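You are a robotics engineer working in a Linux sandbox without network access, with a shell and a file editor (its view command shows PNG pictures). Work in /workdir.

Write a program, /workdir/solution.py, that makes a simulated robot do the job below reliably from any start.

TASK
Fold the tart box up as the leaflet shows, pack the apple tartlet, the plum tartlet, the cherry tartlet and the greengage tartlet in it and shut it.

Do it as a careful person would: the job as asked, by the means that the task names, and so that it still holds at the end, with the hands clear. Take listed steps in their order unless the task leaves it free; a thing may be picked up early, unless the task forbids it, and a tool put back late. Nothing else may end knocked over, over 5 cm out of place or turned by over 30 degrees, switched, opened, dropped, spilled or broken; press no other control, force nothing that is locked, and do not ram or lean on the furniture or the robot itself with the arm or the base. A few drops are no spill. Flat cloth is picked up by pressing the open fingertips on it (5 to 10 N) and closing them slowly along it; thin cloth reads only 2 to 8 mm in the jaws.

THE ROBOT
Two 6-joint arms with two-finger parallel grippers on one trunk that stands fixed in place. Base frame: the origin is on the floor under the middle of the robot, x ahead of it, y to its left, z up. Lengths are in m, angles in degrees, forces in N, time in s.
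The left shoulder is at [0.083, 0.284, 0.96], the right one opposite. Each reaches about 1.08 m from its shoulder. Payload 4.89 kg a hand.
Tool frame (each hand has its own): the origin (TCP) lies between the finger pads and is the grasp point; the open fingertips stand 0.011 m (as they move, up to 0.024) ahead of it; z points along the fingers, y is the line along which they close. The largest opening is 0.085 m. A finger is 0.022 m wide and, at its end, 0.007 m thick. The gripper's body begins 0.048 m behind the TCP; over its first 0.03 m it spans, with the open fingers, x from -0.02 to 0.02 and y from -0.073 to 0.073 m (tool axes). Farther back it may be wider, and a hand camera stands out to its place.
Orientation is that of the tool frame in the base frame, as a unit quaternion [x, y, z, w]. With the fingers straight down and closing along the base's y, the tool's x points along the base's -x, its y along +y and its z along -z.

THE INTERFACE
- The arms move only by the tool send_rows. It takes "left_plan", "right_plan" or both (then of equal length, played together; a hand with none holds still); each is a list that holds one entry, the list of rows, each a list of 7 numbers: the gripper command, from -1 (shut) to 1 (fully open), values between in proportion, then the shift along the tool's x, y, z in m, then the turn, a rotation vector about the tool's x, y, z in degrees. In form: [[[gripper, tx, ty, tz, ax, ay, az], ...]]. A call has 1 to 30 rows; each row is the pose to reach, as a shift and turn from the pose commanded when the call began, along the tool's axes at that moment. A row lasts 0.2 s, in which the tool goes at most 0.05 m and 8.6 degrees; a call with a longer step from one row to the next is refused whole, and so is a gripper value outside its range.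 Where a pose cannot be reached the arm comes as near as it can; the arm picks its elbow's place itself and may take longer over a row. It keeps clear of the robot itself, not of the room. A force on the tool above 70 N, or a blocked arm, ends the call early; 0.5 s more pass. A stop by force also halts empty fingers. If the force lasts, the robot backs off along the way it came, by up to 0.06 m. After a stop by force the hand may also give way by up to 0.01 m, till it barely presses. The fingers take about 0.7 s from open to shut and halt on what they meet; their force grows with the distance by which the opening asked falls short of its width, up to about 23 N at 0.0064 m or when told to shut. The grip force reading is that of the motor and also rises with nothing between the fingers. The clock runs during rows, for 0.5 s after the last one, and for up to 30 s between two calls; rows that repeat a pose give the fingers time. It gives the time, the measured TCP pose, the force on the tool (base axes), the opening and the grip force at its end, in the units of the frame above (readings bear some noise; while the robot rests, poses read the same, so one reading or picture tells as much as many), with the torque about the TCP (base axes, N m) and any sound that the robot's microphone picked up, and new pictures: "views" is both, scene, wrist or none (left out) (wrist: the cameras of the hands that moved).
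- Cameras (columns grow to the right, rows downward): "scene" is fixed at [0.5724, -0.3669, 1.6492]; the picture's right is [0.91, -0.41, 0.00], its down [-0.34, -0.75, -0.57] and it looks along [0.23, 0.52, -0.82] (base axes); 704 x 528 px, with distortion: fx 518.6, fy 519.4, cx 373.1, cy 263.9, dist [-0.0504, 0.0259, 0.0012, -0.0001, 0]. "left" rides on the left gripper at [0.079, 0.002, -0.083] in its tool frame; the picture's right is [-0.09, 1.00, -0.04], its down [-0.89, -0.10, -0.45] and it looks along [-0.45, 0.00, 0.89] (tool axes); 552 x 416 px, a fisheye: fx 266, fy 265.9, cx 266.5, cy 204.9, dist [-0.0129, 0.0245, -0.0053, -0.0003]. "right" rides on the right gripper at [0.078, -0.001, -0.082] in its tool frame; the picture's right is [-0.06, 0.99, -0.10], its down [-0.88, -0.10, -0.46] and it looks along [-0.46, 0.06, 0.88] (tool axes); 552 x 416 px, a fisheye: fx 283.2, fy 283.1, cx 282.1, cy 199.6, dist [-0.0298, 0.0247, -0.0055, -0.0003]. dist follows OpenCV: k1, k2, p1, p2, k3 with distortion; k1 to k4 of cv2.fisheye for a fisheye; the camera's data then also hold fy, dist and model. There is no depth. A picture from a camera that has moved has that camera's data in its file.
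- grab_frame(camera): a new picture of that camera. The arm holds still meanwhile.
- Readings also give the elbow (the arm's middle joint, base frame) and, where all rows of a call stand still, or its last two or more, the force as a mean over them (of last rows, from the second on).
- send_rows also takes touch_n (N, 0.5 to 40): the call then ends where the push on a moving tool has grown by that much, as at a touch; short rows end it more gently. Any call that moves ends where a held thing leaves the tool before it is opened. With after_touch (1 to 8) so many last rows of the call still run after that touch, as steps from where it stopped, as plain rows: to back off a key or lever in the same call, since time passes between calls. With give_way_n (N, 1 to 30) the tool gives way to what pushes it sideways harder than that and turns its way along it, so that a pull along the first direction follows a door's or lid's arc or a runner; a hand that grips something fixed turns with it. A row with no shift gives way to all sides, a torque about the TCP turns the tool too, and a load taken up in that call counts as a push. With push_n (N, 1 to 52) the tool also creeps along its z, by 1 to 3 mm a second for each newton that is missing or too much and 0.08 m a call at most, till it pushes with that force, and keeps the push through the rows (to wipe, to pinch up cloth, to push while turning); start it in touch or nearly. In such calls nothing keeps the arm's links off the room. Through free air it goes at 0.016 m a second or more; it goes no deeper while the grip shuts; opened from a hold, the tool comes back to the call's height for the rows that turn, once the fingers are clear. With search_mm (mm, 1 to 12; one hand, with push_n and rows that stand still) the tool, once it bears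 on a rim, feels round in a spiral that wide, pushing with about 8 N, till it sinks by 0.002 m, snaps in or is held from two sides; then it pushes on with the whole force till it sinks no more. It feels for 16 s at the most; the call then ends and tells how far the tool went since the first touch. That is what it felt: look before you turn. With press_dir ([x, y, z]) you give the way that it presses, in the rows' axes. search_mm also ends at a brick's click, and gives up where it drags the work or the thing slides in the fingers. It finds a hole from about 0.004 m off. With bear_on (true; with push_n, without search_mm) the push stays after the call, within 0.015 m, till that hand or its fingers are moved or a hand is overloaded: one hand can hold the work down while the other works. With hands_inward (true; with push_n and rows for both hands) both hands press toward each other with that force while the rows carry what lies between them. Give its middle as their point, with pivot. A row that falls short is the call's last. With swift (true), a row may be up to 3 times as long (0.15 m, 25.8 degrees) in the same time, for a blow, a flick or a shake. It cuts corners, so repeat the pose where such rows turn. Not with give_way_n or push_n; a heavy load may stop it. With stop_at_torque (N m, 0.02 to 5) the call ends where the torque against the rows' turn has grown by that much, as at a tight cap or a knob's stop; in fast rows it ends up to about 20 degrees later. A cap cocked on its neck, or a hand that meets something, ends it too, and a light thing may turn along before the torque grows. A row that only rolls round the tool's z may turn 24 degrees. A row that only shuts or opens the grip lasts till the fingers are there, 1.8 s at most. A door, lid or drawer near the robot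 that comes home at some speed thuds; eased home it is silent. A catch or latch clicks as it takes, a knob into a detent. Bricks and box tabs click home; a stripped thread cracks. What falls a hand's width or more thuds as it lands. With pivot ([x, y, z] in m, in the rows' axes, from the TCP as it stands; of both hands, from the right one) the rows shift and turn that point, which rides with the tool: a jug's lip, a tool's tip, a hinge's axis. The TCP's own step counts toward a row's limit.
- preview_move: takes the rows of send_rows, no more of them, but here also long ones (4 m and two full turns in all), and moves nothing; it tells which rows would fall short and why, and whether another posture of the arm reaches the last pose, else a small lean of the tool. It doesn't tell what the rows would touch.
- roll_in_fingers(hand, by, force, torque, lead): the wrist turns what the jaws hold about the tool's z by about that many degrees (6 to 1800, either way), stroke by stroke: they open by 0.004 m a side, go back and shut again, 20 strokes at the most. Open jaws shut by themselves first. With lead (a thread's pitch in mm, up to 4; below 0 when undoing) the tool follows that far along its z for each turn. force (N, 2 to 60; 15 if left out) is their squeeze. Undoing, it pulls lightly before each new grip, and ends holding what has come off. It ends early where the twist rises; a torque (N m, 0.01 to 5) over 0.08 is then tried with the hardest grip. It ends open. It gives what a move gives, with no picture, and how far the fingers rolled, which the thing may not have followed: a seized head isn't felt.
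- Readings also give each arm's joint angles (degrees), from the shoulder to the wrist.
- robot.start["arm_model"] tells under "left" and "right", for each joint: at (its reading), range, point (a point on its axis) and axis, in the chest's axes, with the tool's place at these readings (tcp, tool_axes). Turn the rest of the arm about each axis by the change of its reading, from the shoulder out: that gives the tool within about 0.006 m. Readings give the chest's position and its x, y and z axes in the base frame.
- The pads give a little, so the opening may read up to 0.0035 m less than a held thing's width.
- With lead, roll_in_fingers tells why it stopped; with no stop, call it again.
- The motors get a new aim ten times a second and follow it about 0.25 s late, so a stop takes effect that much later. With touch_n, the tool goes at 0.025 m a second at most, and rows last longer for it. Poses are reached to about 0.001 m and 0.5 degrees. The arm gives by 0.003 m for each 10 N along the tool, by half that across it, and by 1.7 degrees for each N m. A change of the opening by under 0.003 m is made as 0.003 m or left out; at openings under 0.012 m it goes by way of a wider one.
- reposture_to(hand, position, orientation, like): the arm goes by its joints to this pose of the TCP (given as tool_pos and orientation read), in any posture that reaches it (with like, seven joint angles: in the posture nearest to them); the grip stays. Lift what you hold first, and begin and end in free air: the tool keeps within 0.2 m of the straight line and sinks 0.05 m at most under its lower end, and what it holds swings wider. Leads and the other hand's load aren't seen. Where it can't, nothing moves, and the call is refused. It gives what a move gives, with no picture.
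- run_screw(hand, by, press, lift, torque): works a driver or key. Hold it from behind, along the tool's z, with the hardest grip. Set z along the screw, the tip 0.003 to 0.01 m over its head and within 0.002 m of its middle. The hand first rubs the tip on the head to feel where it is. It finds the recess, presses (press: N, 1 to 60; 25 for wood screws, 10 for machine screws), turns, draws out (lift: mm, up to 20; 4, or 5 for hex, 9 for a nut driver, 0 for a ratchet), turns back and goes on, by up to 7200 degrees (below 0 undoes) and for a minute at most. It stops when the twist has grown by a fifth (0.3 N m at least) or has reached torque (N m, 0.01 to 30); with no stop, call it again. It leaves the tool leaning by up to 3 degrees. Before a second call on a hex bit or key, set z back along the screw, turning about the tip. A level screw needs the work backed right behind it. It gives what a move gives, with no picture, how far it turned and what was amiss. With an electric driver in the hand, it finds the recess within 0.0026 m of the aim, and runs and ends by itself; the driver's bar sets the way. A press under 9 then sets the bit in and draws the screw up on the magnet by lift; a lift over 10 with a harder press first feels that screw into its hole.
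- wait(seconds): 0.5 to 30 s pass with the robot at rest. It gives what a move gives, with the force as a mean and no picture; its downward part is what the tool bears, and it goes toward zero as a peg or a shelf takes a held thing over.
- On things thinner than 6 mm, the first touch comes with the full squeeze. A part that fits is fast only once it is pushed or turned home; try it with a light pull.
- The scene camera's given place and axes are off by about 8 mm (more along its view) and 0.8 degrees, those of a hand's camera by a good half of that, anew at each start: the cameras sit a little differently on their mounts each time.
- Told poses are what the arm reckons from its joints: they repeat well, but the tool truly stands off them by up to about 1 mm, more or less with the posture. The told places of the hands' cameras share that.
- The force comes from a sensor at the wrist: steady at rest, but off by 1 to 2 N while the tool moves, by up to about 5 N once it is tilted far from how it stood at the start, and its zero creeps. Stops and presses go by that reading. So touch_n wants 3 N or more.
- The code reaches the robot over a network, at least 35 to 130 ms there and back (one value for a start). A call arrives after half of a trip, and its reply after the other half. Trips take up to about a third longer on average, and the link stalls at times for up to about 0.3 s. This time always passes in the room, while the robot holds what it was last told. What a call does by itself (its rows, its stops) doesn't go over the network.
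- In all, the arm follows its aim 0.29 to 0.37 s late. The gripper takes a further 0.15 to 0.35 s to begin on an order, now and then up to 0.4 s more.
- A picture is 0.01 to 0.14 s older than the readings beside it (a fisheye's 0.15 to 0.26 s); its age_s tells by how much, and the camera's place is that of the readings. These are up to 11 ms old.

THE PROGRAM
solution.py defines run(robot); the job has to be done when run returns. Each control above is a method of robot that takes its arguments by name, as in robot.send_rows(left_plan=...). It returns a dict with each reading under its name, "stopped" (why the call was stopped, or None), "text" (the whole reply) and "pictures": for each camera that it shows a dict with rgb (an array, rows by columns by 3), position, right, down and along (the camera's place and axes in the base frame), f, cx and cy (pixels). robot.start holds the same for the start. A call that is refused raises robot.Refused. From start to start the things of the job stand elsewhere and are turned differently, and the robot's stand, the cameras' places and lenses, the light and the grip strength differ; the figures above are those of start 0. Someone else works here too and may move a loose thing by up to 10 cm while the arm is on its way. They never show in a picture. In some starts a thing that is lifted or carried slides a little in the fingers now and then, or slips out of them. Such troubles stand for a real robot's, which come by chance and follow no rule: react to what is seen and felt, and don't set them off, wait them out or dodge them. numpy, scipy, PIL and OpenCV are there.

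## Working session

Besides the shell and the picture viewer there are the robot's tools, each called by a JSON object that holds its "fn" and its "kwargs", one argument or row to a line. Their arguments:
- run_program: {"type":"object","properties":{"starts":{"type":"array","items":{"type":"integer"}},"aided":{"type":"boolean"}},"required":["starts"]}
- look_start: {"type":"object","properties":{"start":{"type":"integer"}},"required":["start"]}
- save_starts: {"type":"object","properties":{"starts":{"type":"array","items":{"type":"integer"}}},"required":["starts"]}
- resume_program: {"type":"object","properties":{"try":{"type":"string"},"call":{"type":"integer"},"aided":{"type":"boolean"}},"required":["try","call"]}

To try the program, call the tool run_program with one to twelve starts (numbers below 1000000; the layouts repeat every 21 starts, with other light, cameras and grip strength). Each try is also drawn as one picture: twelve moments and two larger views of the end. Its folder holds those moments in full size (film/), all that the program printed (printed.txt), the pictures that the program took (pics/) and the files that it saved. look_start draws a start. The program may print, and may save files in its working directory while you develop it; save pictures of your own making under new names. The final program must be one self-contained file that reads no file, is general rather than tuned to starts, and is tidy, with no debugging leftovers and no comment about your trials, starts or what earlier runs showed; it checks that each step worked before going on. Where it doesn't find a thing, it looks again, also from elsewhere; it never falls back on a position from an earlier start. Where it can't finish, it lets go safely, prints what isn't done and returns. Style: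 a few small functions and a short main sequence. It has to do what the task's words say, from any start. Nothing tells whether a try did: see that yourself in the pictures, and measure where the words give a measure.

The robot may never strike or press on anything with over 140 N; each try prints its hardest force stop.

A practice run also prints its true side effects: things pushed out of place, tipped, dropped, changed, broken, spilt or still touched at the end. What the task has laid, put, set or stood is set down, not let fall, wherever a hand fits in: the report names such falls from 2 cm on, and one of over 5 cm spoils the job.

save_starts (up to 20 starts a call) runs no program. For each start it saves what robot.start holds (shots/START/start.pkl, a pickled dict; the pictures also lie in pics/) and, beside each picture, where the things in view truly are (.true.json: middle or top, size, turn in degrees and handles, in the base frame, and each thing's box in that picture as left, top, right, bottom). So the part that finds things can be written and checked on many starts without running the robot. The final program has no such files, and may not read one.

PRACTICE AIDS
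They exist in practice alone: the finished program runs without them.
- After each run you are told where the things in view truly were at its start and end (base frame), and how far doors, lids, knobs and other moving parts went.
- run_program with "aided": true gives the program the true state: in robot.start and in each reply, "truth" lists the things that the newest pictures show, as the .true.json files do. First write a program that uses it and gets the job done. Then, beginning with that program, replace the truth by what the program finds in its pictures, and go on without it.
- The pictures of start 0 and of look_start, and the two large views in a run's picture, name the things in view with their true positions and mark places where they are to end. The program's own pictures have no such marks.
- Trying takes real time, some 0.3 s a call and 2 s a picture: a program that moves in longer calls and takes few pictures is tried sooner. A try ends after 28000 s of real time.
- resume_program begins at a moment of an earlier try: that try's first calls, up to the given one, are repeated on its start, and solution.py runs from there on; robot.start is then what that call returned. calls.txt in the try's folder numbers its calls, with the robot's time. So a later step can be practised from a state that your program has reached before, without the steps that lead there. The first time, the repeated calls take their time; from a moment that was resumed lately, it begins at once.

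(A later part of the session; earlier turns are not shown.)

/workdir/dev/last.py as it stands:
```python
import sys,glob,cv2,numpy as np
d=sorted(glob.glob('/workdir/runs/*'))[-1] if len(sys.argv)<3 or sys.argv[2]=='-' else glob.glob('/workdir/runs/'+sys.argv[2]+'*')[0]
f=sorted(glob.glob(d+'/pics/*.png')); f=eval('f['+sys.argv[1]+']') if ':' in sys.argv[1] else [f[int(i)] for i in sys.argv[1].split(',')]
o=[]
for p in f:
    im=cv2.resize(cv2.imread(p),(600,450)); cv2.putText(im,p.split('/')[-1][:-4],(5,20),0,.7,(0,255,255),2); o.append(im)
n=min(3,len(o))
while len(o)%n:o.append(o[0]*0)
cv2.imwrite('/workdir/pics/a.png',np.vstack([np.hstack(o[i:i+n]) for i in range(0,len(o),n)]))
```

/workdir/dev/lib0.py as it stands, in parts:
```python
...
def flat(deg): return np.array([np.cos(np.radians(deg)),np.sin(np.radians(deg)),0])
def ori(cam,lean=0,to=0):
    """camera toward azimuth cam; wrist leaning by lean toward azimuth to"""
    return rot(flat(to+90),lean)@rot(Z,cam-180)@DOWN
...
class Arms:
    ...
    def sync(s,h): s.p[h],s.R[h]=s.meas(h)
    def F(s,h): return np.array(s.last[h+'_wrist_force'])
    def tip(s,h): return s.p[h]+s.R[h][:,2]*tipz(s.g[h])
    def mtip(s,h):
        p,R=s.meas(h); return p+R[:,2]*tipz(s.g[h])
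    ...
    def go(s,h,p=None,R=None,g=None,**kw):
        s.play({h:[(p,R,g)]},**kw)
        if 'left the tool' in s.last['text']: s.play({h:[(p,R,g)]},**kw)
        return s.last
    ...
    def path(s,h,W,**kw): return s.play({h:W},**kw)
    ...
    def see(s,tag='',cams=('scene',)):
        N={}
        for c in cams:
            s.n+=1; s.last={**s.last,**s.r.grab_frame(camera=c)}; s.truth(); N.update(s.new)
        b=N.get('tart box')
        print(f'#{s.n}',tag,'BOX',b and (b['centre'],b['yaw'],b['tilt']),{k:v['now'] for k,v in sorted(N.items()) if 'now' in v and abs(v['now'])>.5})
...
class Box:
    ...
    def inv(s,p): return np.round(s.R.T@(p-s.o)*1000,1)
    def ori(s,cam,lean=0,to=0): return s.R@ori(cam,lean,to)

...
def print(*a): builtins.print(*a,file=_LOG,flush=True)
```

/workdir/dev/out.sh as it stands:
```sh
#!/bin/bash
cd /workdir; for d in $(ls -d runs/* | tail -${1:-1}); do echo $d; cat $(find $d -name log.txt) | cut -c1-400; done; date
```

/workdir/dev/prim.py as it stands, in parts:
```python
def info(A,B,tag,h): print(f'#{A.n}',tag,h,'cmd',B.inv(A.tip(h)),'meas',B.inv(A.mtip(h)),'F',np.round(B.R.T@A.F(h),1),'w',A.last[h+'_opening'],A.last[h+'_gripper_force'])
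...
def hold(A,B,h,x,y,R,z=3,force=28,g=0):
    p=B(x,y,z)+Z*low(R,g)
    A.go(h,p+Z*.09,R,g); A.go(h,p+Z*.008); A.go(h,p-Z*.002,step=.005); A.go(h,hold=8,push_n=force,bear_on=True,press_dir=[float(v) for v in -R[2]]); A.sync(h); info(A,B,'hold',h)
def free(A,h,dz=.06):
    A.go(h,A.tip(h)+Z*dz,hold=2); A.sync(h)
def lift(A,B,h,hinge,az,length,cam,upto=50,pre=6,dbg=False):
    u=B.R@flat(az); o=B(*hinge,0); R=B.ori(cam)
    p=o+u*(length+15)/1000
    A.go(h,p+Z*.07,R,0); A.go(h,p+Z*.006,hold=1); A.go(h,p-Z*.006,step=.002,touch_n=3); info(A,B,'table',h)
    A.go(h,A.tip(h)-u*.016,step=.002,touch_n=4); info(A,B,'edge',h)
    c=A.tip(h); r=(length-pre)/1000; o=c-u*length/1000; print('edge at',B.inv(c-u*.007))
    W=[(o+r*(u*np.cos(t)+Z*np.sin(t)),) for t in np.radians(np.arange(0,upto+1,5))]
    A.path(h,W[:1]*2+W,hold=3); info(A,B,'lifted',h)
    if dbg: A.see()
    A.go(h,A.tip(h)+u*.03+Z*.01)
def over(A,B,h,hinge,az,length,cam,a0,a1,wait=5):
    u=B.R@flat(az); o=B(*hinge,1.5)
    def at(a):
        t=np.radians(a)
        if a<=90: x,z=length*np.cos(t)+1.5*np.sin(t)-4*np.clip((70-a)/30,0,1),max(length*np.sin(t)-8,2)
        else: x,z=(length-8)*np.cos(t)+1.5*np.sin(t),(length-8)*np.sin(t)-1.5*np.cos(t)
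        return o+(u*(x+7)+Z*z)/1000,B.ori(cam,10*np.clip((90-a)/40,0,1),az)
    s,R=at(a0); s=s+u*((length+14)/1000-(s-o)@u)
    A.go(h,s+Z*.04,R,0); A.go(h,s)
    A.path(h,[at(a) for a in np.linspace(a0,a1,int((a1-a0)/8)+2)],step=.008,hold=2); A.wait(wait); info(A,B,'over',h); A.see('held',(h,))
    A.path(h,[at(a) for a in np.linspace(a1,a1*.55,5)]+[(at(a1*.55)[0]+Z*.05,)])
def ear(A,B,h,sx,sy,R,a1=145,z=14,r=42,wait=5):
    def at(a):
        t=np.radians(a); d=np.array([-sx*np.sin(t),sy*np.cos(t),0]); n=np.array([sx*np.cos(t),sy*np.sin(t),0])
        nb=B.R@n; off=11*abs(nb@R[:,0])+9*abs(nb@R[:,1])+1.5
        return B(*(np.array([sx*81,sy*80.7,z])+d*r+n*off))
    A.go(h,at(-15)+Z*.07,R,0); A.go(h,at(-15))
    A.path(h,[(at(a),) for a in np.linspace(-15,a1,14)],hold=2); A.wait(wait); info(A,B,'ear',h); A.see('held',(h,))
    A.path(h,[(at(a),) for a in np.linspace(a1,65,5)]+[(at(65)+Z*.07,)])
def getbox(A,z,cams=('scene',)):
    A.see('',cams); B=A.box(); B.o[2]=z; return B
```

```bash
cd /workdir; ls -t pics | head -30; python3 dev/last.py "-6:"; cat shots/20/pics/000_scene.true.json | head -c 3500
```

```text
a.png
m18.png
m12.png
m6.png
m0.png
{"time_s": 0.0, "things": [{"name": "tart box", "centre": [0.731, 0.065, 0.738], "size": [0.158, 0.168, 0.003], "yaw": -4.0, "tilt": 0, "foot_top_z": [0.737, 0.74], "box": [325, 257, 418, 338]}, {"name": "apple tartlet", "centre": [0.937, -0.122, 0.759], "size": [0.057, 0.057, 0.02], "yaw": -64.0, "tilt": 0, "foot_top_z": [0.749, 0.769], "box": [287, 199, 312, 220]}, {"name": "tart box inside", "top": [0.731, 0.067, 0.74], "size": [0.131, 0.131], "yaw": -4.0}, {"name": "plum tartlet", "centre": [0.986, -0.196, 0.759], "size": [0.057, 0.057, 0.02], "yaw": -150.0, "tilt": 0, "foot_top_z": [0.749, 0.769], "box": [275, 176, 299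, 196]}, {"name": "cherry tartlet", "centre": [0.833, -0.217, 0.759], "size": [0.057, 0.057, 0.02], "yaw": 175.0, "tilt": 0, "foot_top_z": [0.749, 0.769], "box": [339, 178, 363, 198]}, {"name": "greengage tartlet", "centre": [0.887, -0.286, 0.759], "size": [0.057, 0.057, 0.02], "yaw": -118.0, "tilt": 0, "foot_top_z": [0.749, 0.769], "box": [324, 157, 347, 176]}, {"name": "tart box left back ear", "centre": [0.634, 0.181, 0.738], "handles": [[0.646, 0.202, 0.738]], "moves": "turns", "axis": [1.0, -0.07, 0.0], "pivot": [0.631, 0.153, 0.738], "now": 0.0, "shut_open": [90.0, 0.0], "box": [398, 336, 427, 367]}, {"name": "tart box left side", "centre": [0.627, 0.072, 0.738], "moves": "turns", "axis": [0.07, 1.0, 0.0], "pivot": [0.652, 0.07, 0.738], "now": -0.0, "shut_open": [90.0, 0.0], "box": [403, 273, 440, 343]}, {"name": "tart box left lid wing", "centre": [0.651, 0.289, 0.738], "handles": [[0.637, 0.301, 0.738]], "moves": "turns", "axis": [0.07, 1.0, 0.0], "pivot": [0.671, 0.284, 0.738], "now": 0.0, "shut_open": [90.0, 0.0], "box": [377, 362, 412, 436]}, {"name": "tart box left front ear", "centre": [0.619, -0.038, 0.738], "handles": [[0.628, -0.061, 0.738]], "moves": "turns", "axis": [-1.0, 0.07, 0.0], "pivot": [0.621, -0.008, 0.738], "now": -0.0, "shut_open": [90.0, 0.0], "box": [418, 253, 442, 277]}, {"name": "tart box back wall", "centre": [0.738, 0.175, 0.738], "moves": "turns", "axis": [1.0, -0.07, 0.0], "pivot": [0.737, 0.149, 0.738], "now": -0.0, "shut_open": [90.0, 0.0], "box": [318, 318, 402, 361]}, {"name": "tart box lid", "centre": [0.745, 0.279, 0.738], "moves": "turns", "axis": [1.0, -0.07, 0.0], "pivot": [0.74, 0.2, 0.738], "now": 0.0, "shut_open": [90.0, 0.0], "box": [294, 341, 396, 440]}, {"name": "tart box front wall", "centre": [0.724, -0.044, 0.738], "moves":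 "turns", "axis": [-1.0, 0.07, 0.0], "pivot": [0.725, -0.019, 0.738], "now": -0.0, "shut_open": [90.0, 0.0], "box": [347, 239, 421, 272]}, {"name": "pastry board", "centre": [0.908, -0.204, 0.743], "size": [0.155, 0.204, 0.012], "yaw": 130.0, "tilt": 0, "foot_top_z": [0.737, 0.749], "box": [270, 167, 370, 228]}, {"name": "tart box inner wall", "centre": [0.72, -0.102, 0.738], "handles": [[0.719, -0.119, 0.738]], "moves": "turns", "axis": [-1.0, 0.07, 0.0], "pivot": [0.722, -0.076, 0.738], "now": 0.0, "shut_open": [90.0, 0.0], "box": [355, 223, 422, 251]}, {"name": "tart box wall top", "centre": [0.722, -0.073, 0.738], "moves": "turns", "axis": [-1.0, 0.07, 0.0], "pivot": [0.722, -0.07, 0.738], "now": -0.0, "shut_open": [90.0, 0.0], "box": [354, 237, 420, 254]}]}
```

View /workdir/pics/a.png

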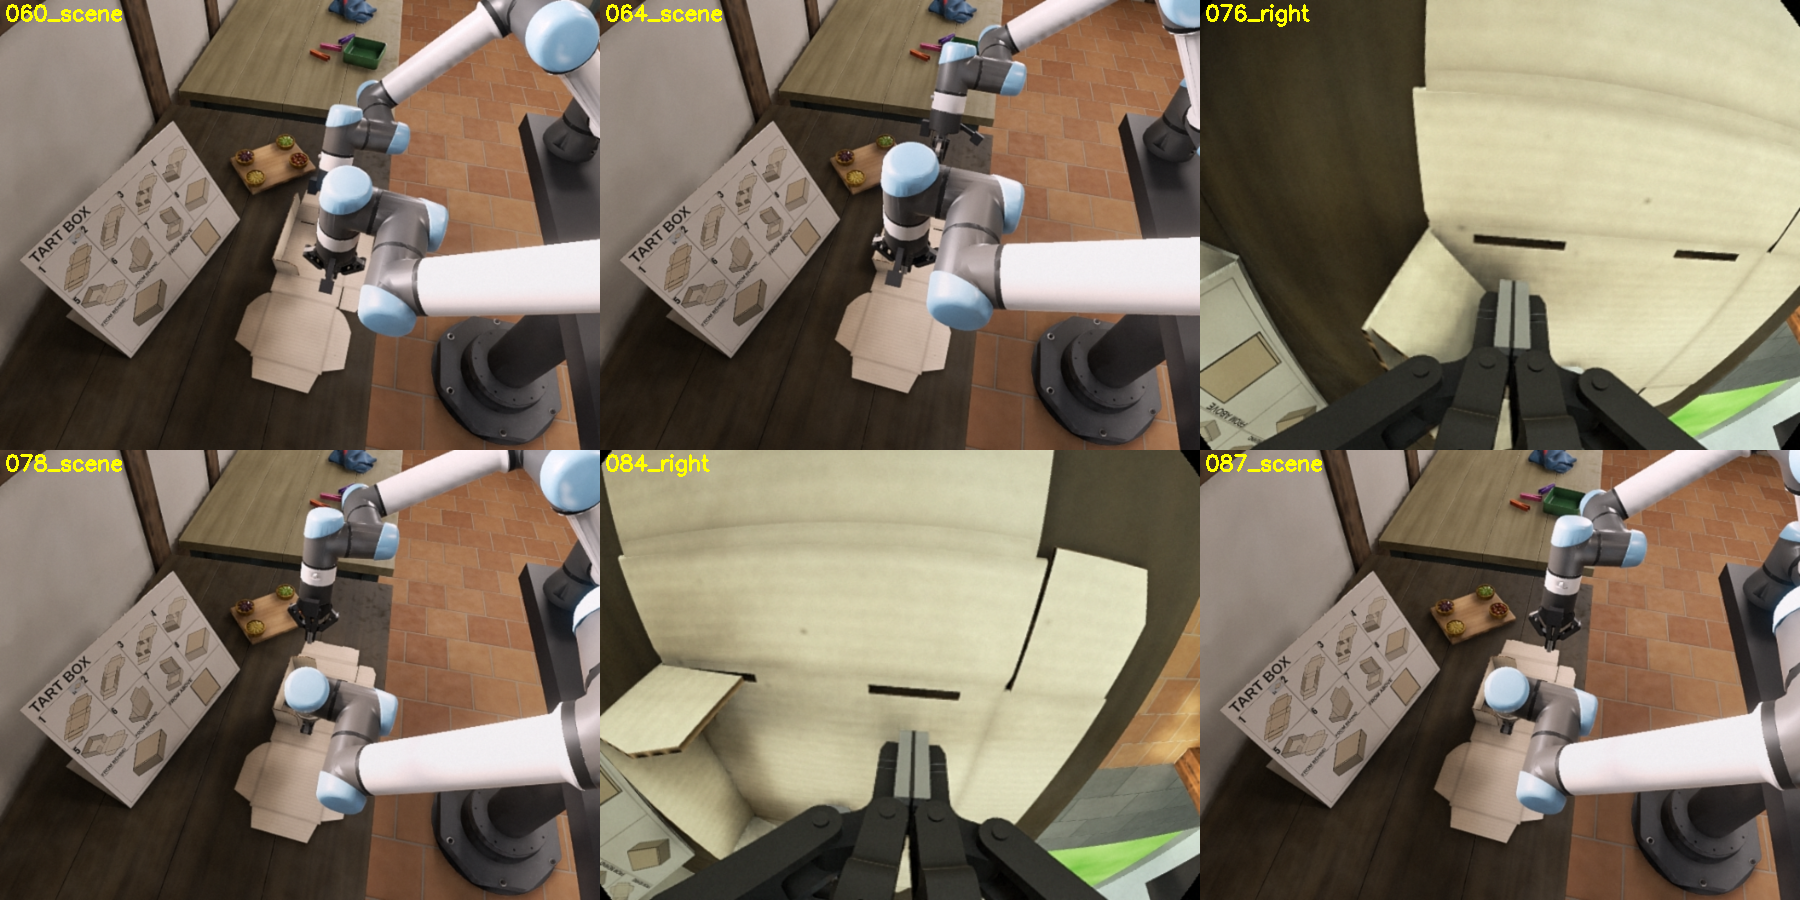

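```bash
cd /workdir; python3 - <<'E'
s=open('dev/prim.py').read()
a=s.index('def lift('); b=s.index('def over(')
s=s[:a]+'''def lift(A,B,h,hinge,az,length,cam,upto=50,pre=6,dbg=False,leave=True):
    u=B.R@flat(az); o=B(*hinge,0); R=B.ori(cam)
    p=o+u*(length+15)/1000
    A.go(h,p+Z*.07,R,0); A.go(h,p+Z*.006,hold=1); A.go(h,p-Z*.006,step=.002,touch_n=3); info(A,B,'table',h)
    A.go(h,A.tip(h)+Z*.0006)
    for k in range(3):
        A.go(h,A.tip(h)-u*.014,step=.002,touch_n=5); info(A,B,'edge',h)
        c=A.tip(h); A.go(h,c-u*pre/1000,hold=3); info(A,B,'pre',h)
        if A.F(h)@u>7: break
    r=(length-pre)/1000; o=c-u*length/1000; print('edge at',B.inv(c-u*.007))
    W=[(o+r*(u*np.cos(t)+Z*np.sin(t)),) for t in np.radians(np.arange(0,upto+1,5*51/length))]
    A.path(h,W,hold=3); info(A,B,'lifted',h)
    if dbg: A.see()
    if leave: A.go(h,A.tip(h)+u*.03+Z*.01)
'''+s[b:]
open('dev/prim.py','w').write(s)
E
cat > dev/e10.py <<'E'
def run(robot):
    A=Arms(robot); z=.7365; B=getbox(A,z)
    for sx in(-1,):
        az=0 if sx>0 else 180
        lift(A,B,L,(79*sx,35),az,51,90); A.see('rel')
        over(A,B,L,(79*sx,35),az,51,90,15,140); A.see('rel')
    for sx in(1,-1):
        ear(A,B,L,sx,1,B.ori(90,5,90))
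    A.go(L,B(0,150,150)); free(A,Rr,.1); A.go(Rr,B(0,-150,100))
    B=getbox(A,z)
    hold(A,B,L,0,35,B.ori(180,25,90))
    for sx in(1,-1):
        ear(A,B,Rr,sx,-1,B.ori(270,12,-90)); A.see('rel')
    lift(A,B,Rr,(0,-84),-90,106.5,0+180,upto=45,dbg=True); A.see('rel',('scene',Rr))
E
cat dev/lib0.py dev/prim.py dev/e10.py > solution.py
```

```text
(no output)
```

{"fn": "resume_program", "kwargs": {
  "try": "014_start20",
  "call": 20,
  "aided": true
}}

```text
start 20: the program ran to its end; ended at 162 s after 66 calls; force stops 0; side effects: tart box is still touched; picture: runs/015_start20/film.png
truly, at the start (base frame, m): tart box middle [0.731, 0.065, 0.738], turned -4.0 degrees; apple tartlet middle [0.937, -0.122, 0.759], turned -64.0 degrees; tart box inside top [0.731, 0.067, 0.74], turned -4.0 degrees; plum tartlet middle [0.986, -0.196, 0.759], turned -150.0 degrees; cherry tartlet middle [0.833, -0.217, 0.759], turned 175.0 degrees; greengage tartlet middle [0.887, -0.286, 0.759], turned -118.0 degrees; tart box left back ear middle [0.634, 0.181, 0.738], turned to 0.0 degrees (shut 90.0, open 0.0); tart box left side middle [0.627, 0.072, 0.738], turned to -0.0 degrees (shut 90.0, open 0.0); tart box left lid wing middle [0.651, 0.289, 0.738], turned to 0.0 degrees (shut 90.0, open 0.0); tart box left front ear middle [0.619, -0.038, 0.738], turned to -0.0 degrees (shut 90.0, open 0.0); tart box back wall middle [0.738, 0.175, 0.738], turned to -0.0 degrees (shut 90.0, open 0.0); tart box lid middle [0.745, 0.279, 0.738], turned to 0.0 degrees (shut 90.0, open 0.0); tart box front wall middle [0.724, -0.044, 0.738], turned to -0.0 degrees (shut 90.0, open 0.0); pastry board middle [0.908, -0.204, 0.743], turned 130.0 degrees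; tart box inner wall middle [0.72, -0.102, 0.738], turned to 0.0 degrees (shut 90.0, open 0.0); tart box wall top middle [0.722, -0.073, 0.738], turned to -0.0 degrees (shut 90.0, open 0.0)
truly, at the end (base frame, m): tart box middle [0.734, 0.066, 0.738], turned -4.0 degrees; apple tartlet middle [0.937, -0.122, 0.759], turned -64.0 degrees; tart box inside top [0.734, 0.067, 0.74], turned -4.0 degrees; plum tartlet middle [0.986, -0.196, 0.759], turned -150.0 degrees; cherry tartlet middle [0.833, -0.217, 0.759], turned 175.0 degrees; greengage tartlet middle [0.887, -0.286, 0.759], turned -118.0 degrees; tart box back wall middle [0.742, 0.175, 0.739], turned to 0.0 degrees (shut 90.0, open 0.0); tart box right back ear middle [0.796, 0.146, 0.769], turned to 83.1 degrees (shut 90.0, open 0.0); tart box right side middle [0.818, 0.06, 0.764], turned to 78.2 degrees (shut 90.0, open 0.0); tart box inner wall middle [0.722, -0.101, 0.739], turned to -1.4 degrees (shut 90.0, open 0.0); tart box left side middle [0.63, 0.073, 0.739], turned to 0.0 degrees (shut 90.0, open 0.0); tart box wall top middle [0.724, -0.073, 0.739], turned to 0.8 degrees (shut 90.0, open 0.0); tart box left back ear middle [0.638, 0.182, 0.739], turned to 0.0 degrees (shut 90.0, open 0.0); tart box front wall middle [0.726, -0.044, 0.739], turned to 0.4 degrees (shut 90.0, open 0.0); tart box right front ear middle [0.784, -0.022, 0.769], turned to 82.6 degrees (shut 90.0, open 0.0); tart box left front ear middle [0.622, -0.036, 0.739], turned to 0.0 degrees (shut 90.0, open 0.0)
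truly, parts that move: tart box left back ear turns from 90 (shut) to 0 (open) degrees: 0 at the start, 0 to 0 on the way, 0 at the end; tart box left side turns from 90 (shut) to 0 (open) degrees: -0 at the start, -0 to -0 on the way, 0 at the end; tart box left lid wing turns from 90 (shut) to 0 (open) degrees: 0 at the start, 0 to 0 on the way, 0 at the end; tart box left front ear turns from 90 (shut) to 0 (open) degrees: -0 at the start, -0 to -0 on the way, 0 at the end; tart box back wall turns from 90 (shut) to 0 (open) degrees: -0 at the start, -0 to -0 on the way, 0 at the end; tart box lid turns from 90 (shut) to 0 (open) degrees: 0 at the start, 0 to 0 on the way, -0 at the end; tart box front wall turns from 90 (shut) to 0 (open) degrees: -0 at the start, -0 to 0.4 on the way, 0.4 at the end; tart box inner wall turns from 90 (shut) to 0 (open) degrees: 0 at the start, -1.4 to 0 on the way, -1.4 at the end
```

```bash
cd /workdir; bash dev/out.sh 1; python3 dev/last.py "-6:"
```

```text
runs/015_start20
#1  BOX ([0.731, 0.065, 0.738], -4.0, 0) {'right back ear': -0.7, 'right front ear': -0.7, 'right side': 80.3}
#4 table left cmd [-144.6   35.     0.5] meas [-144.6   35.     0.5] F [-0.8 -0.5  2.6] w 0.0 55.4
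#6 edge left cmd [-133.9   35.4    2.6] meas [-133.9   35.4    2.6] F [ 2.1 -0.3  3.6] w 0.0 54.7
#7 pre left cmd [-127.9   35.4    2.6] meas [-130.1   35.5    2.8] F [-3.1 -0.1  4.7] w 0.0 55.2
#8 edge left cmd [-127.6   35.1    3.2] meas [-127.6   35.1    3.2] F [1.5 0.4 3.3] w 0.0 61.2
#9 pre left cmd [-121.6   35.1    3.2] meas [-123.5   35.1    3.1] F [-3.9 -0.   6.4] w 0.0 61.0
#10 edge left cmd [-107.6   35.1    3.2] meas [-110.1   35.2    3.3] F [-4.3  0.   7. ] w 0.0 60.7
#11 pre left cmd [-101.6   35.1    3.2] meas [-103.1   34.5    2.9] F [-4.3  0.3  6.1] w 0.0 60.5
edge at [-100.6   35.1    3.2]
#12 lifted left cmd [-85.5  35.1  37.7] meas [-87.2  35.5  35.1] F [ 0.1  0.4 -0.4] w 0.0 55.3
#14 rel BOX ([0.732, 0.066, 0.738], -4.0, 0) {'right back ear': -0.7, 'right front ear': -0.7, 'right side': 80.3}
#18 over left cmd [-54.   35.   30.3] meas [-55.4  35.   27.3] F [-0.6 -0.2 -0.2] w 0.0 55.3
#19 held BOX ([0.732, 0.066, 0.738], -4.0, 0) {'right back ear': -0.7, 'right front ear': -0.7, 'right side': 80.3}
#21 rel BOX ([0.732, 0.066, 0.738], -4.0, 0) {'right back ear': -0.7, 'right front ear': -0.7, 'right side': 80.3}
#25 ear left cmd [44.5 55.  14. ] meas [42.8 55.9 11.7] F [-0.7  0.3  1.6] w 0.0 54.4
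#26 held BOX ([0.732, 0.066, 0.738], -4.0, 0) {'right back ear': 142.3, 'right front ear': -0.7, 'right side': 83.6}
#31 ear left cmd [-44.5  55.   14. ] meas [-46.3  54.8  11.5] F [ 0.5  0.5 -0.5] w 0.0 55.4
#32 held BOX ([0.732, 0.066, 0.738], -4.0, 0) {'right back ear': 83.2, 'right front ear': -0.7, 'right side': 80.5}
#37  BOX ([0.732, 0.066, 0.739], -4.0, 0) {'right back ear': 83.2, 'right front ear': -0.7}
#41 hold left cmd [-1.3 34.4  3.2] meas [-1.3 34.4  3.2] F [-8.3  0.2 26.9] w 0.0 55.3
#45 ear right cmd [ 44.6 -54.9  14. ] meas [ 44.5 -54.3  14.2] F [ 0.5 -0.4  0.3] w 0.0 51.7
#46 held BOX ([0.733, 0.066, 0.738], -4.0, 0) {'right back ear': 83.2, 'right front ear': 141.4, 'right side': 78.2}
#48 rel BOX ([0.733, 0.066, 0.738], -4.0, 0) {'right back ear': 83.2, 'right front ear': 82.6, 'right side': 78.2}
#52 ear right cmd [-44.6 -54.9  14. ] meas [-44.8 -54.5  13.8] F [ 1.  -0.2 -0.2] w 0.0 51.0
#53 held BOX ([0.733, 0.065, 0.738], -4.0, 0) {'right back ear': 83.2, 'right front ear': 82.6, 'right side': 78.2}
#55 rel BOX ([0.734, 0.065, 0.738], -4.0, 0) {'right back ear': 83.2, 'right front ear': 82.6, 'right side': 78.2}
#58 table right cmd [   0.6 -205.2    0.7] meas [   0.6 -205.2    0.7] F [-0.2 -0.2  2.1] w 0.0 51.5
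#60 edge right cmd [   0.  -196.9    1. ] meas [   0.  -196.9    1. ] F [ 1.  -1.2  0.8] w 0.0 51.1
#61 pre right cmd [   0.  -190.9    1. ] meas [   0.1 -195.4    0.7] F [ -0.9 -12.8   2.5] w 0.0 50.9
edge at [   0.  -189.9    1. ]
#62 lifted right cmd [   0.  -160.8   72.7] meas [   0.2 -160.8   73.1] F [-0.1  0.2  0.3] w 0.0 51.6
#63  BOX ([0.734, 0.066, 0.738], -4.0, 0) {'inner wall': -1.4, 'right back ear': 83.1, 'right front ear': 82.6, 'right side': 78.2, 'wall top': 0.8}
#66 rel BOX ([0.734, 0.066, 0.738], -4.0, 0) {'inner wall': -1.4, 'right back ear': 83.1, 'right front ear': 82.6, 'right side': 78.2, 'wall top': 0.8}
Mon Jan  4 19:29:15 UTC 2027
```

View /workdir/pics/a.png

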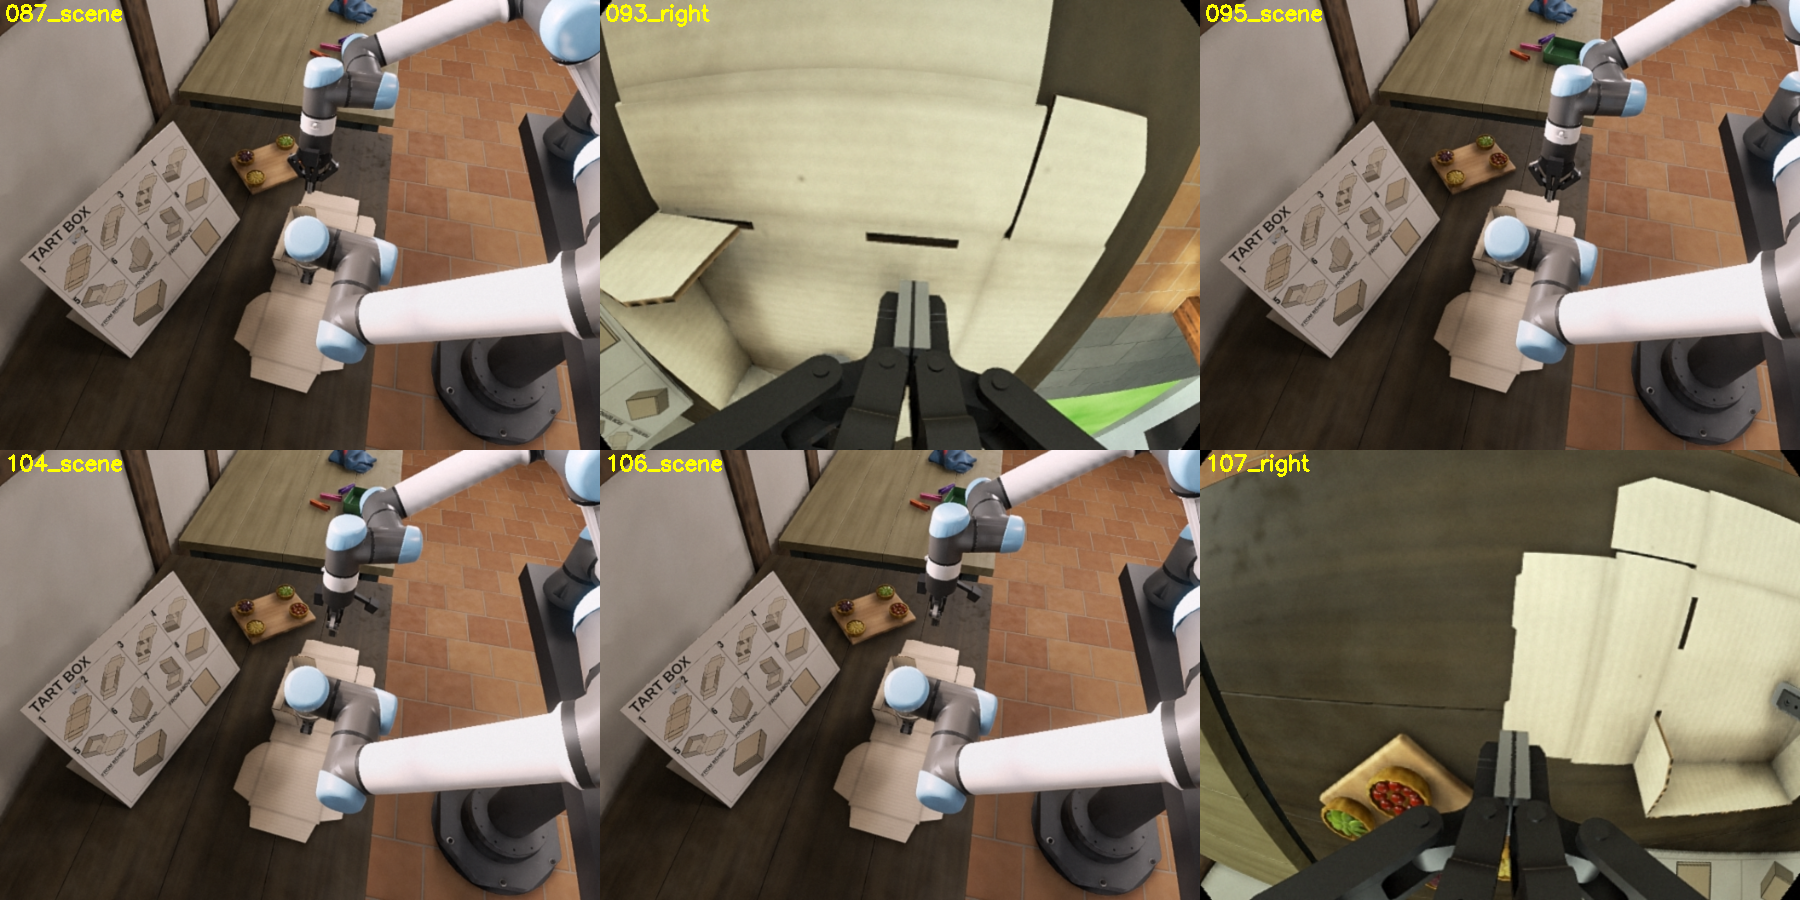

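```bash
cd /workdir; for n in 005 006 007 008 009 011 012 013; do d=runs/${n}_start20; echo "== $d"; sed -n '/^def run/,$p' $d/solution.py | cut -c1-220 | head -24; (cat $d/log.txt 2>/dev/null || cat $d/printed.txt) | cut -c1-170 | head -26; done 2>&1 | head -330 | tail -215
```

```text
a3 t=14.4 | left cmd [0.865  0.0762 0.7393] meas [0.8669 0.0759 0.7399] F [ 7.3  1.1 -1.5] w 0.0
 BOX ([0.731, 0.065, 0.738], -4.0, 0) {'right side': 3.1}
a6 t=16.1 | left cmd [0.8648 0.0762 0.7417] meas [0.8667 0.076  0.7425] F [ 7.4  0.6 -1.6] w 0.0
 BOX ([0.731, 0.065, 0.738], -4.0, 0) {'right side': 6.1}
a10 t=17.8 | left cmd [0.8644 0.0762 0.745 ] meas [0.8663 0.0762 0.7452] F [ 7.   0.6 -2.6] w 0.0
 BOX ([0.731, 0.065, 0.738], -4.0, 0) {'right side': 9.2}
a20 t=19.6 | left cmd [0.8623 0.0763 0.7529] meas [0.8615 0.0761 0.7529] F [ 0.3 -0.1 -0.1] w 0.0
 BOX ([0.731, 0.065, 0.738], -4.0, 0) {}
released BOX ([0.731, 0.066, 0.738], -4.0, 0) {}
table t=27.1 | left cmd [0.8821 0.075  0.7368] meas [0.8819 0.0751 0.7373] F [ 0.2  0.  -0.1] w 0.0
xface t=29.1 | left cmd [0.8691 0.0759 0.7368] meas [0.8722 0.0756 0.7378] F [ 7.9 -1.4 -0.9] w 0.0
a3 t=30.8 | left cmd [0.869  0.0759 0.7393] meas [0.8722 0.0759 0.7393] F [ 7.3  1.  -1.7] w 0.0
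 BOX ([0.731, 0.066, 0.738], -3.0, 0) {'right side': 2.8}
a6 t=32.5 | left cmd [0.8688 0.0759 0.7417] meas [0.8718 0.0757 0.7423] F [ 7.   0.3 -1.4] w 0.0
 BOX ([0.731, 0.066, 0.738], -3.0, 0) {'right side': 5.8}
a10 t=34.2 | left cmd [0.8684 0.0759 0.745 ] meas [0.8685 0.0758 0.7451] F [ 0.   0.5 -0.4] w 0.0
 BOX ([0.731, 0.066, 0.738], -3.0, 0) {}
released BOX ([0.731, 0.066, 0.738], -3.0, 0) {}
table t=38.7 | left cmd [0.8821 0.075  0.7368] meas [0.8823 0.0752 0.737 ] F [ 0.   0.1 -0.1] w 0.0
xface t=40.9 | left cmd [0.8661 0.0761 0.7368] meas [0.8715 0.0764 0.739 ] F [14.2  0.   0. ] w 0.0
a3 t=42.6 | left cmd [0.866  0.0761 0.7391] meas [0.8711 0.0766 0.7409] F [14.7  0.7 -0.9] w 0.0
 BOX ([0.73, 0.066, 0.738], -3.0, 0) {'right side': 4.8}
a6 t=44.3 | left cmd [0.8658 0.0761 0.7414] meas [0.8708 0.0769 0.7426] F [12.2  0.3 -1.7] w 0.0
== runs/008_start20
def run(robot):
    A=Arms(robot); A.see('',('scene',)); B=A.box(); B.o[2]=.7365; H,Wk=Rr,L
    print(B.o,B.yaw); A.rep('start')
    y=20
    def at(a):
        t=np.radians(a); r=51 if a<80 else 40
        ex,ez=79+51*np.cos(t)+1.5*np.sin(t),1.5+51*np.sin(t)-1.5*np.cos(t)
        if a<=90: return B(ex+11,y,max(ez-10,2))
        return B(79+41*np.cos(t)+1.5*np.sin(t)+11,y,1.5+41*np.sin(t)-1.5*np.cos(t))
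    A.go(Wk,at(17)+B.R@[.02,0,0]); A.go(Wk,at(17)-B.R@[.004,0,0],step=.004)
    def arc(a0,a1,pre=0):
        A.path(Wk,[(at(a)-B.R@[pre*np.clip((70-a)/30,0,1),0,0],) for a in np.linspace(a0,a1,int(abs(a1-a0)/8)+2)[1:]],hold=3)
    a=17
    for b,w in((70,0),(90,0),(90,20),(90,0),(110,0),(120,0),(130,0),(130,20)):
        arc(a,b,.004 if a==17 else 0); A.rep(f'a{b}',Wk); A.see()
        if w: A.last=robot.wait(seconds=w); A.rep('held',Wk)
        a=b-42; arc(b,a,-.005); A.see('released')
    A.last=robot.wait(seconds=30); A.see('later')
 BOX ([0.729, 0.066, 0.738], -3.0, 0) {'right side': 17.2}
[0.7293 0.066  0.7365] -2.879392813729274
start t=52.6 | left cmd [0.8729 0.0755 0.7872] meas [0.8729 0.0755 0.7872] F [-0.3  0.6  0. ] w 0.0 | right cmd [0.7081 0.0163 0.7432] meas [0.7081 0.0163 0.7432] F [-3. 
a70 t=58.3 | left cmd [0.839  0.0805 0.7754] meas [0.8403 0.0804 0.776 ] F [ 2.8  0.5 -1.5] w 0.0
 BOX ([0.729, 0.066, 0.738], -3.0, 0) {'right side': 68.1}
released BOX ([0.729, 0.066, 0.738], -3.0, 0) {'right side': 32.9}
a90 t=63.7 | left cmd [0.8217 0.0813 0.779 ] meas [0.8226 0.0815 0.78  ] F [ 3.3  1.1 -0.4] w 0.0
 BOX ([0.729, 0.066, 0.738], -3.0, 0) {'right side': 88.9}
released BOX ([0.73, 0.066, 0.738], -3.0, 0) {'right side': 44.6}
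a90 t=68.8 | left cmd [0.8217 0.0813 0.779 ] meas [0.8223 0.0814 0.7798] F [ 3.  -0.6  0.6] w 0.0
 BOX ([0.73, 0.066, 0.738], -3.0, 0) {'right side': 89.3}
held t=89.4 | left cmd [0.8217 0.0813 0.779 ] meas [0.8222 0.0814 0.7798] F [ 2.8 -0.6  0.6] w 0.0
released BOX ([0.73, 0.066, 0.738], -3.0, 0) {'right side': 51.8}
a90 t=94.4 | left cmd [0.8217 0.0813 0.779 ] meas [0.8223 0.0813 0.7798] F [ 2.8 -0.2  0.3] w 0.0
 BOX ([0.73, 0.066, 0.738], -3.0, 0) {'right side': 89.2}
released BOX ([0.73, 0.066, 0.738], -3.0, 0) {'right side': 51.8}
a110 t=99.9 | left cmd [0.8076 0.082  0.777 ] meas [0.8088 0.0821 0.778 ] F [ 3.7  1.  -1.3] w 0.0
 BOX ([0.73, 0.066, 0.738], -3.0, 0) {'right side': 108.3}
released BOX ([0.73, 0.066, 0.738], -3.0, 0) {'right side': 67.3}
a120 t=105.1 | left cmd [0.801  0.0824 0.7743] meas [0.8021 0.0822 0.7756] F [ 3.4 -0.1  0. ] w 0.0
 BOX ([0.73, 0.066, 0.738], -3.0, 0) {'right side': 117.6}
released BOX ([0.73, 0.066, 0.738], -3.0, 0) {'right side': 78.0}
a130 t=110.4 | left cmd [0.795  0.0827 0.7704] meas [0.7964 0.0826 0.7719] F [2.8 0.1 1.1] w 0.0
 BOX ([0.73, 0.066, 0.738], -3.0, 0) {'right side': 127.4}
released BOX ([0.73, 0.066, 0.738], -3.0, 0) {'right side': 88.2}
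a130 t=115.4 | left cmd [0.795  0.0827 0.7704] meas [0.796  0.0828 0.7716] F [2.5 0.2 1.6] w 0.0
== runs/009_start20
def run(robot):
    A=Arms(robot); A.see('',('scene',)); B=A.box(); B.o[2]=.7365; H,Wk=Rr,L
    y=30
    def at(a):
        t=np.radians(a)
        ex,ez=79+51*np.cos(t)+1.5*np.sin(t),1.5+51*np.sin(t)-1.5*np.cos(t)
        if a<=90: return B(ex+11,y,max(ez-10,2))
        return B(79+41*np.cos(t)+1.5*np.sin(t)+11,y,1.5+41*np.sin(t)-1.5*np.cos(t))
    A.go(H,B(-20,-50,20)); A.go(H,B(-40,-50,20)); A.go(H,B(-40,-50,-5),step=.005)
    A.go(Wk,at(17)+B.R@[.02,0,0]); A.go(Wk,at(17)-B.R@[.004,0,0],step=.004)
    def arc(a0,a1,pre=0):
        A.path(Wk,[(at(a)-B.R@[pre*np.clip((70-a)/30,0,1),0,0],) for a in np.linspace(a0,a1,int(abs(a1-a0)/8)+2)[1:]],hold=3)
    a=17
    for b,w in((110,0),(130,0),(130,5),(130,20),(150,0),(150,5),(150,20),(165,0),(165,5),(165,20),(175,5)):
        arc(a,b,.004 if a==17 else 0); print(b,A.F(Wk)); A.see()
        if w: A.last=robot.wait(seconds=w); print('held',w,A.F(Wk))
        a=45; arc(b,a,-.005); A.see('released')
    A.last=robot.wait(seconds=30); A.see('later')
 BOX ([0.729, 0.066, 0.738], -3.0, 0) {'right side': 17.2}
110 [ 4.  -0.1 -1.1]
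 BOX ([0.729, 0.066, 0.738], -3.0, 0) {'right side': 108.0}
released BOX ([0.73, 0.066, 0.738], -3.0, 0) {'right side': 55.1}
130 [3.9 0.5 0.7]
 BOX ([0.73, 0.066, 0.738], -3.0, 0) {'right side': 127.1}
released BOX ([0.73, 0.066, 0.738], -3.0, 0) {'right side': 65.9}
130 [ 3.5 -0.5  0.5]
 BOX ([0.73, 0.066, 0.738], -3.0, 0) {'right side': 127.9}
held 5 [3.3 0.2 0.2]
released BOX ([0.73, 0.066, 0.738], -3.0, 0) {'right side': 74.9}
130 [2.  1.8 2. ]
 BOX ([0.73, 0.066, 0.738], -3.0, 0) {'right side': 127.6}
held 20 [1.9 2.1 2. ]
released BOX ([0.73, 0.066, 0.738], -3.0, 0) {'right side': 75.6}
150 [6.3 0.4 5.8]
 BOX ([0.73, 0.066, 0.738], -3.0, 0) {'right back ear': -15.1, 'right front ear': -15.1, 'right side': 142.0}
released BOX ([0.73, 0.066, 0.738], -3.0, 0) {'right back ear': -1.9, 'right front ear': -1.9, 'right side': 80.0}
150 [8.1 0.7 5.4]
 BOX ([0.73, 0.067, 0.738], -3.0, 0) {'right back ear': -15.7, 'right front ear': -15.8, 'right side': 142.1}
held 5 [7.  0.9 5. ]
released BOX ([0.73, 0.067, 0.738], -3.0, 0) {'right back ear': -5.9, 'right front ear': -5.9, 'right side': 84.5}
150 [5.3 0.3 6.2]
 BOX ([0.73, 0.067, 0.738], -3.0, 0) {'right back ear': -17.5, 'right front ear': -17.5, 'right side': 142.5}
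held 20 [4.3 0.6 5.8]
released BOX ([0.73, 0.067, 0.738], -3.0, 0) {'right back ear': -8.1, 'right front ear': -8.1, 'right side': 85.3}
== runs/011_start20
def run(robot):
    A=Arms(robot); B=A.box(); z=B.o[2]
    A.go(L,B(0,150,150))
    hold(A,B,Rr,0,-45,B.ori(180,30,-90))
    for sx in(1,-1):
        az=0 if sx>0 else 180
        lift(A,B,L,(79*sx,35),az,51,90,dbg=sx>0); A.see('rel')
        over(A,B,L,(79*sx,35),az,51,90,25,140); A.see('rel')
    for sx in(1,-1):
        ear(A,B,L,sx,1,B.ori(90,5,90)); A.see('rel')
    A.go(L,B(0,150,150)); A.go(Rr,A.tip(Rr)+Z*.1); A.go(Rr,B(0,-150,100))
    B=getbox(A,z)
    hold(A,B,L,0,35,B.ori(180,25,90))
    for sx in(1,-1):
        ear(A,B,Rr,sx,-1,B.ori(270,12,-90)); A.see('rel')
#4 hold right cmd [ -0.  -45.   -2.5] meas [ -0.  -45.    4.5] F [-2.4 -1.  13.7] w 0.0 50.8
#7 table left cmd [118.1  34.9   3.3] meas [118.1  34.9   3.3] F [0.  0.  0.2] w 0.0396 0.0
#8 edge left cmd [109.1  35.    3.6] meas [109.1  35.    3.6] F [ 0.3  0.1 -0.5] w 0.0396 0.1
edge at [129.   35.    1.2]
#9 l0 left cmd [106.1  35.    3.6] meas [106.9  34.4   2.9] F [0.8 0.3 0.1] w 0.0396 0.1
#10  BOX ([0.728, 0.065, 0.739], -4.0, 0) {}
#11 l15 left cmd [104.5  35.   16. ] meas [104.6  35.   15.4] F [ 1.   0.2 -0.7] w 0.0396 0.2
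#12  BOX ([0.728, 0.065, 0.739], -4.0, 0) {}
#13 l30 left cmd [99.7 35.  27.6] meas [100.2  35.1  26.7] F [ 0.5 -0.4 -0.5] w 0.0396 0.1
#14  BOX ([0.728, 0.065, 0.739], -4.0, 0) {}
#15 l45 left cmd [92.1 35.  37.6] meas [92.9 34.3 36.8] F [ 0.4  0.3 -0.5] w 0.0396 0.1
#16  BOX ([0.728, 0.065, 0.739], -4.0, 0) {}
#17 l60 left cmd [82.1 35.  45.2] meas [82.6 34.8 43.8] F [ 0.7 -0.1 -0.3] w 0.0396 0.1
#18  BOX ([0.728, 0.065, 0.739], -4.0, 0) {}
#20 rel BOX ([0.728, 0.065, 0.739], -4.0, 0) {}
#24 over left cmd [54.  35.  30.3] meas [54.4 35.1 29.3] F [-0.   0.4  0.4] w 0.0 56.4
#25 held BOX ([0.728, 0.065, 0.739], -4.0, 0) {}
#27 rel BOX ([0.728, 0.065, 0.739], -4.0, 0) {}
#30 table left cmd [-117.9   35.     3.2] meas [-117.9   35.     3.2] F [-0.1 -0.2  0.7] w 0.04 0.0
#31 edge left cmd [-101.9   35.     3.2] meas [-102.5   35.4    3.6] F [-1.6  0.2  0.5] w 0.04 0.3
edge at [-121.8   35.     0.8]
#32 lifted left cmd [-74.9  35.   44.8] meas [-75.2  35.   45.1] F [-0.7  0.4  0.1] w 0.04 0.1
#34 rel BOX ([0.742, 0.065, 0.739], -4.0, 0) {}
#38 over left cmd [-54.   35.   30.3] meas [-54.3  35.7  30. ] F [-0.5  0.5  0.2] w 0.0 57.0
#39 held BOX ([0.742, 0.065, 0.739], -4.0, 0) {}
#41 rel BOX ([0.742, 0.065, 0.739], -4.0, 0) {}
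== runs/012_start20
def run(robot):
    A=Arms(robot); B=A.box(); z=B.o[2]
    A.go(L,B(0,150,150))
    hold(A,B,Rr,0,-45,B.ori(180,30,-90))
    A.wait(2); info(A,B,'wait',Rr)
    A.go(L,B(0,160,150)); info(A,B,'moved',Rr)
    A.go(L,B(118,35,75),B.ori(90,7,0),.04); info(A,B,'moved',Rr); print(A.last['text'])
    A.go(L,B(118,35,10),hold=2); info(A,B,'moved',Rr)
    A.go(L,B(118,35,-3),step=.002,touch_n=3); info(A,B,'moved',Rr); print(A.last['text'])
    A.go(L,B(118,35,10),hold=2); info(A,B,'moved',Rr)
#4 hold right cmd [ -0.  -45.   -2.5] meas [ -0.  -45.2   4.4] F [-1.9 -1.2 13.7] w 0.0 51.6
#5 wait right cmd [ -0.  -45.   -2.5] meas [ -0.  -45.2   4.4] F [-2.2 -0.9 13.6] w 0.0 51.1
#6 moved right cmd [ -0.  -45.   -2.5] meas [ -0.  -45.2   4.4] F [-1.6 -1.3 13.7] w 0.0 51.4
#7 moved right cmd [ -0.  -45.   -2.5] meas [  0.1 -45.2   4.4] F [-2.  -1.4 13.7] w 0.0 51.2
t: 15.1
left_tool_pos: [0.854, 0.0922, 0.8331]
left_orientation: [0.729, 0.682, -0.041, -0.045]
left_wrist_force: [0.3, 0.6, -0.3]
left_ft_torque: [-0.08, 0.06, 0.01]
left_opening: 0.0396
left_gripper_force: 0.1
left_joint angles: [13.2, 66.2, 0.0, 30.6, 89.8, 88.9, -80.7]
left_elbow: [0.4369, 0.325, 1.1321]
right_tool_pos: [0.7273, 0.008, 0.7613]
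right_orientation: [0.032, 0.964, 0.262, 0.009]
right_wrist_force: [-2.1, -1.3, 13.7]
right_ft_torque: [0.14, 0.25, 0.19]
right_opening: 0.0
right_gripper_force: 51.2
right_joint angles: [14.3, 51.7, 0.0, 82.2, 144.2, 61.3, 20.7]
right_elbow: [0.3811, -0.331, 1.224]
left joints allow a turn about the tool's z of: [90.0, -250.0]
chest position: [-0.0003, -0.0, 0.9599]
chest axes: [[1.0, 0.0, 0.0004], [0.0, 1.0, 0.0], [-0.0004, 0.0, 1.0]]
#8 moved right cmd [ -0.  -45.   -2.5] meas [  0.1 -45.1   4.4] F [-1.7 -0.9 13.6] w 0.0 51.7
#9 moved right cmd [ -0.  -45.   -2.5] meas [ -0.1 -45.1   5.6] F [1.2 0.2 2.2] w 0.0 51.4
== runs/013_start20
def run(robot):
    A=Arms(robot); B=A.box(); z=B.o[2]
    A.go(L,B(0,150,150))
    hold(A,B,Rr,0,-45,B.ori(180,30,-90))
    for sx in(1,-1):
        az=0 if sx>0 else 180
        lift(A,B,L,(79*sx,35),az,51,90,dbg=sx>0); A.see('rel')
        over(A,B,L,(79*sx,35),az,51,90,25,140); A.see('rel')
    for sx in(1,-1):
        ear(A,B,L,sx,1,B.ori(90,5,90)); A.see('rel')
    A.go(L,B(0,150,150)); A.go(Rr,A.tip(Rr)+Z*.1); A.go(Rr,B(0,-150,100))
    B=getbox(A,z)
    hold(A,B,L,0,35,B.ori(180,25,90))
    for sx in(1,-1):
        ear(A,B,Rr,sx,-1,B.ori(270,12,-90)); A.see('rel')
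#5 hold right cmd [  0.1 -45.2   4.3] meas [  0.1 -45.2   4.3] F [-3.8 -1.4 20.3] w 0.0 51.5
#8 table left cmd [118.8  35.5   3.1] meas [118.8  35.5   3.1] F [0.4 0.9 1.3] w 0.0408 0.3
#9 edge left cmd [109.1  35.3   3.4] meas [109.1  35.3   3.4] F [ 3.7 -0.4 -0.9] w 0.0408 1.8
edge at [128.9  35.3   1. ]
#10 l0 left cmd [106.1  35.3   3.4] meas [108.8  35.3   3.2] F [7.5 1.3 0. ] w 0.0412 4.0
#11  BOX ([0.731, 0.065, 0.738], -4.0, 0) {}
#12 l15 left cmd [104.4  35.3  15.8] meas [106.9  35.5  15.1] F [ 8.6  1.2 -2.7] w 0.0412 4.1
```

```bash
cd /workdir; cat >> dev/prim.py <<'E'
def press(A,h,d,force,n=6,most=.005):
    for _ in range(n):
        miss=force+A.F(h)@d
        if abs(miss)<1.5: return True
        A.go(h,A.tip(h)+d*np.clip(miss/2500,-most,most),hold=2)
    return False
def lift2(A,B,h,hinge,az,length,R,off,N=14,down=4,angles=(3,6,10,15,25,45),dbg=True):
    u=B.R@flat(az); o=B(*hinge,0)
    p=o+u*(length+off+4)/1000
    A.go(h,p+Z*.05,R,0); A.go(h,p+Z*.004,hold=2); A.sync(h)
    press(A,h,-Z,down); info(A,B,'table',h)
    press(A,h,-u,N+.5*down); info(A,B,'edge',h)
    c=A.tip(h); m=A.mtip(h); o=m-u*length/1000; r=(c-o)@u; a0=0
    for a in angles:
        A.path(h,[(o+r*(u*np.cos(t)+Z*np.sin(t)),) for t in np.radians(np.linspace(a0,a,int((a-a0)*length/250)+2)[1:])],hold=2); a0=a; info(A,B,f'a{a}',h)
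        if dbg: A.see()
        if np.linalg.norm(A.F(h))<1.5: break
    A.go(h,A.tip(h)+u*.03+Z*.01)
E
cat > dev/e10.py <<'E'
def run(robot):
    A=Arms(robot); z=.7365; B=getbox(A,z)
    lift2(A,B,Rr,(0,-84),-90,106.5,B.ori(180),7,N=12,angles=(2,5,10,20,40)); A.see('rel')
    lift2(A,B,Rr,(-79,-55),180,51,B.ori(270),7,N=14,angles=(5,10,20,45)); A.see('rel')
E
cat dev/lib0.py dev/prim.py dev/e10.py > solution.py
```

```text
(no output)
```

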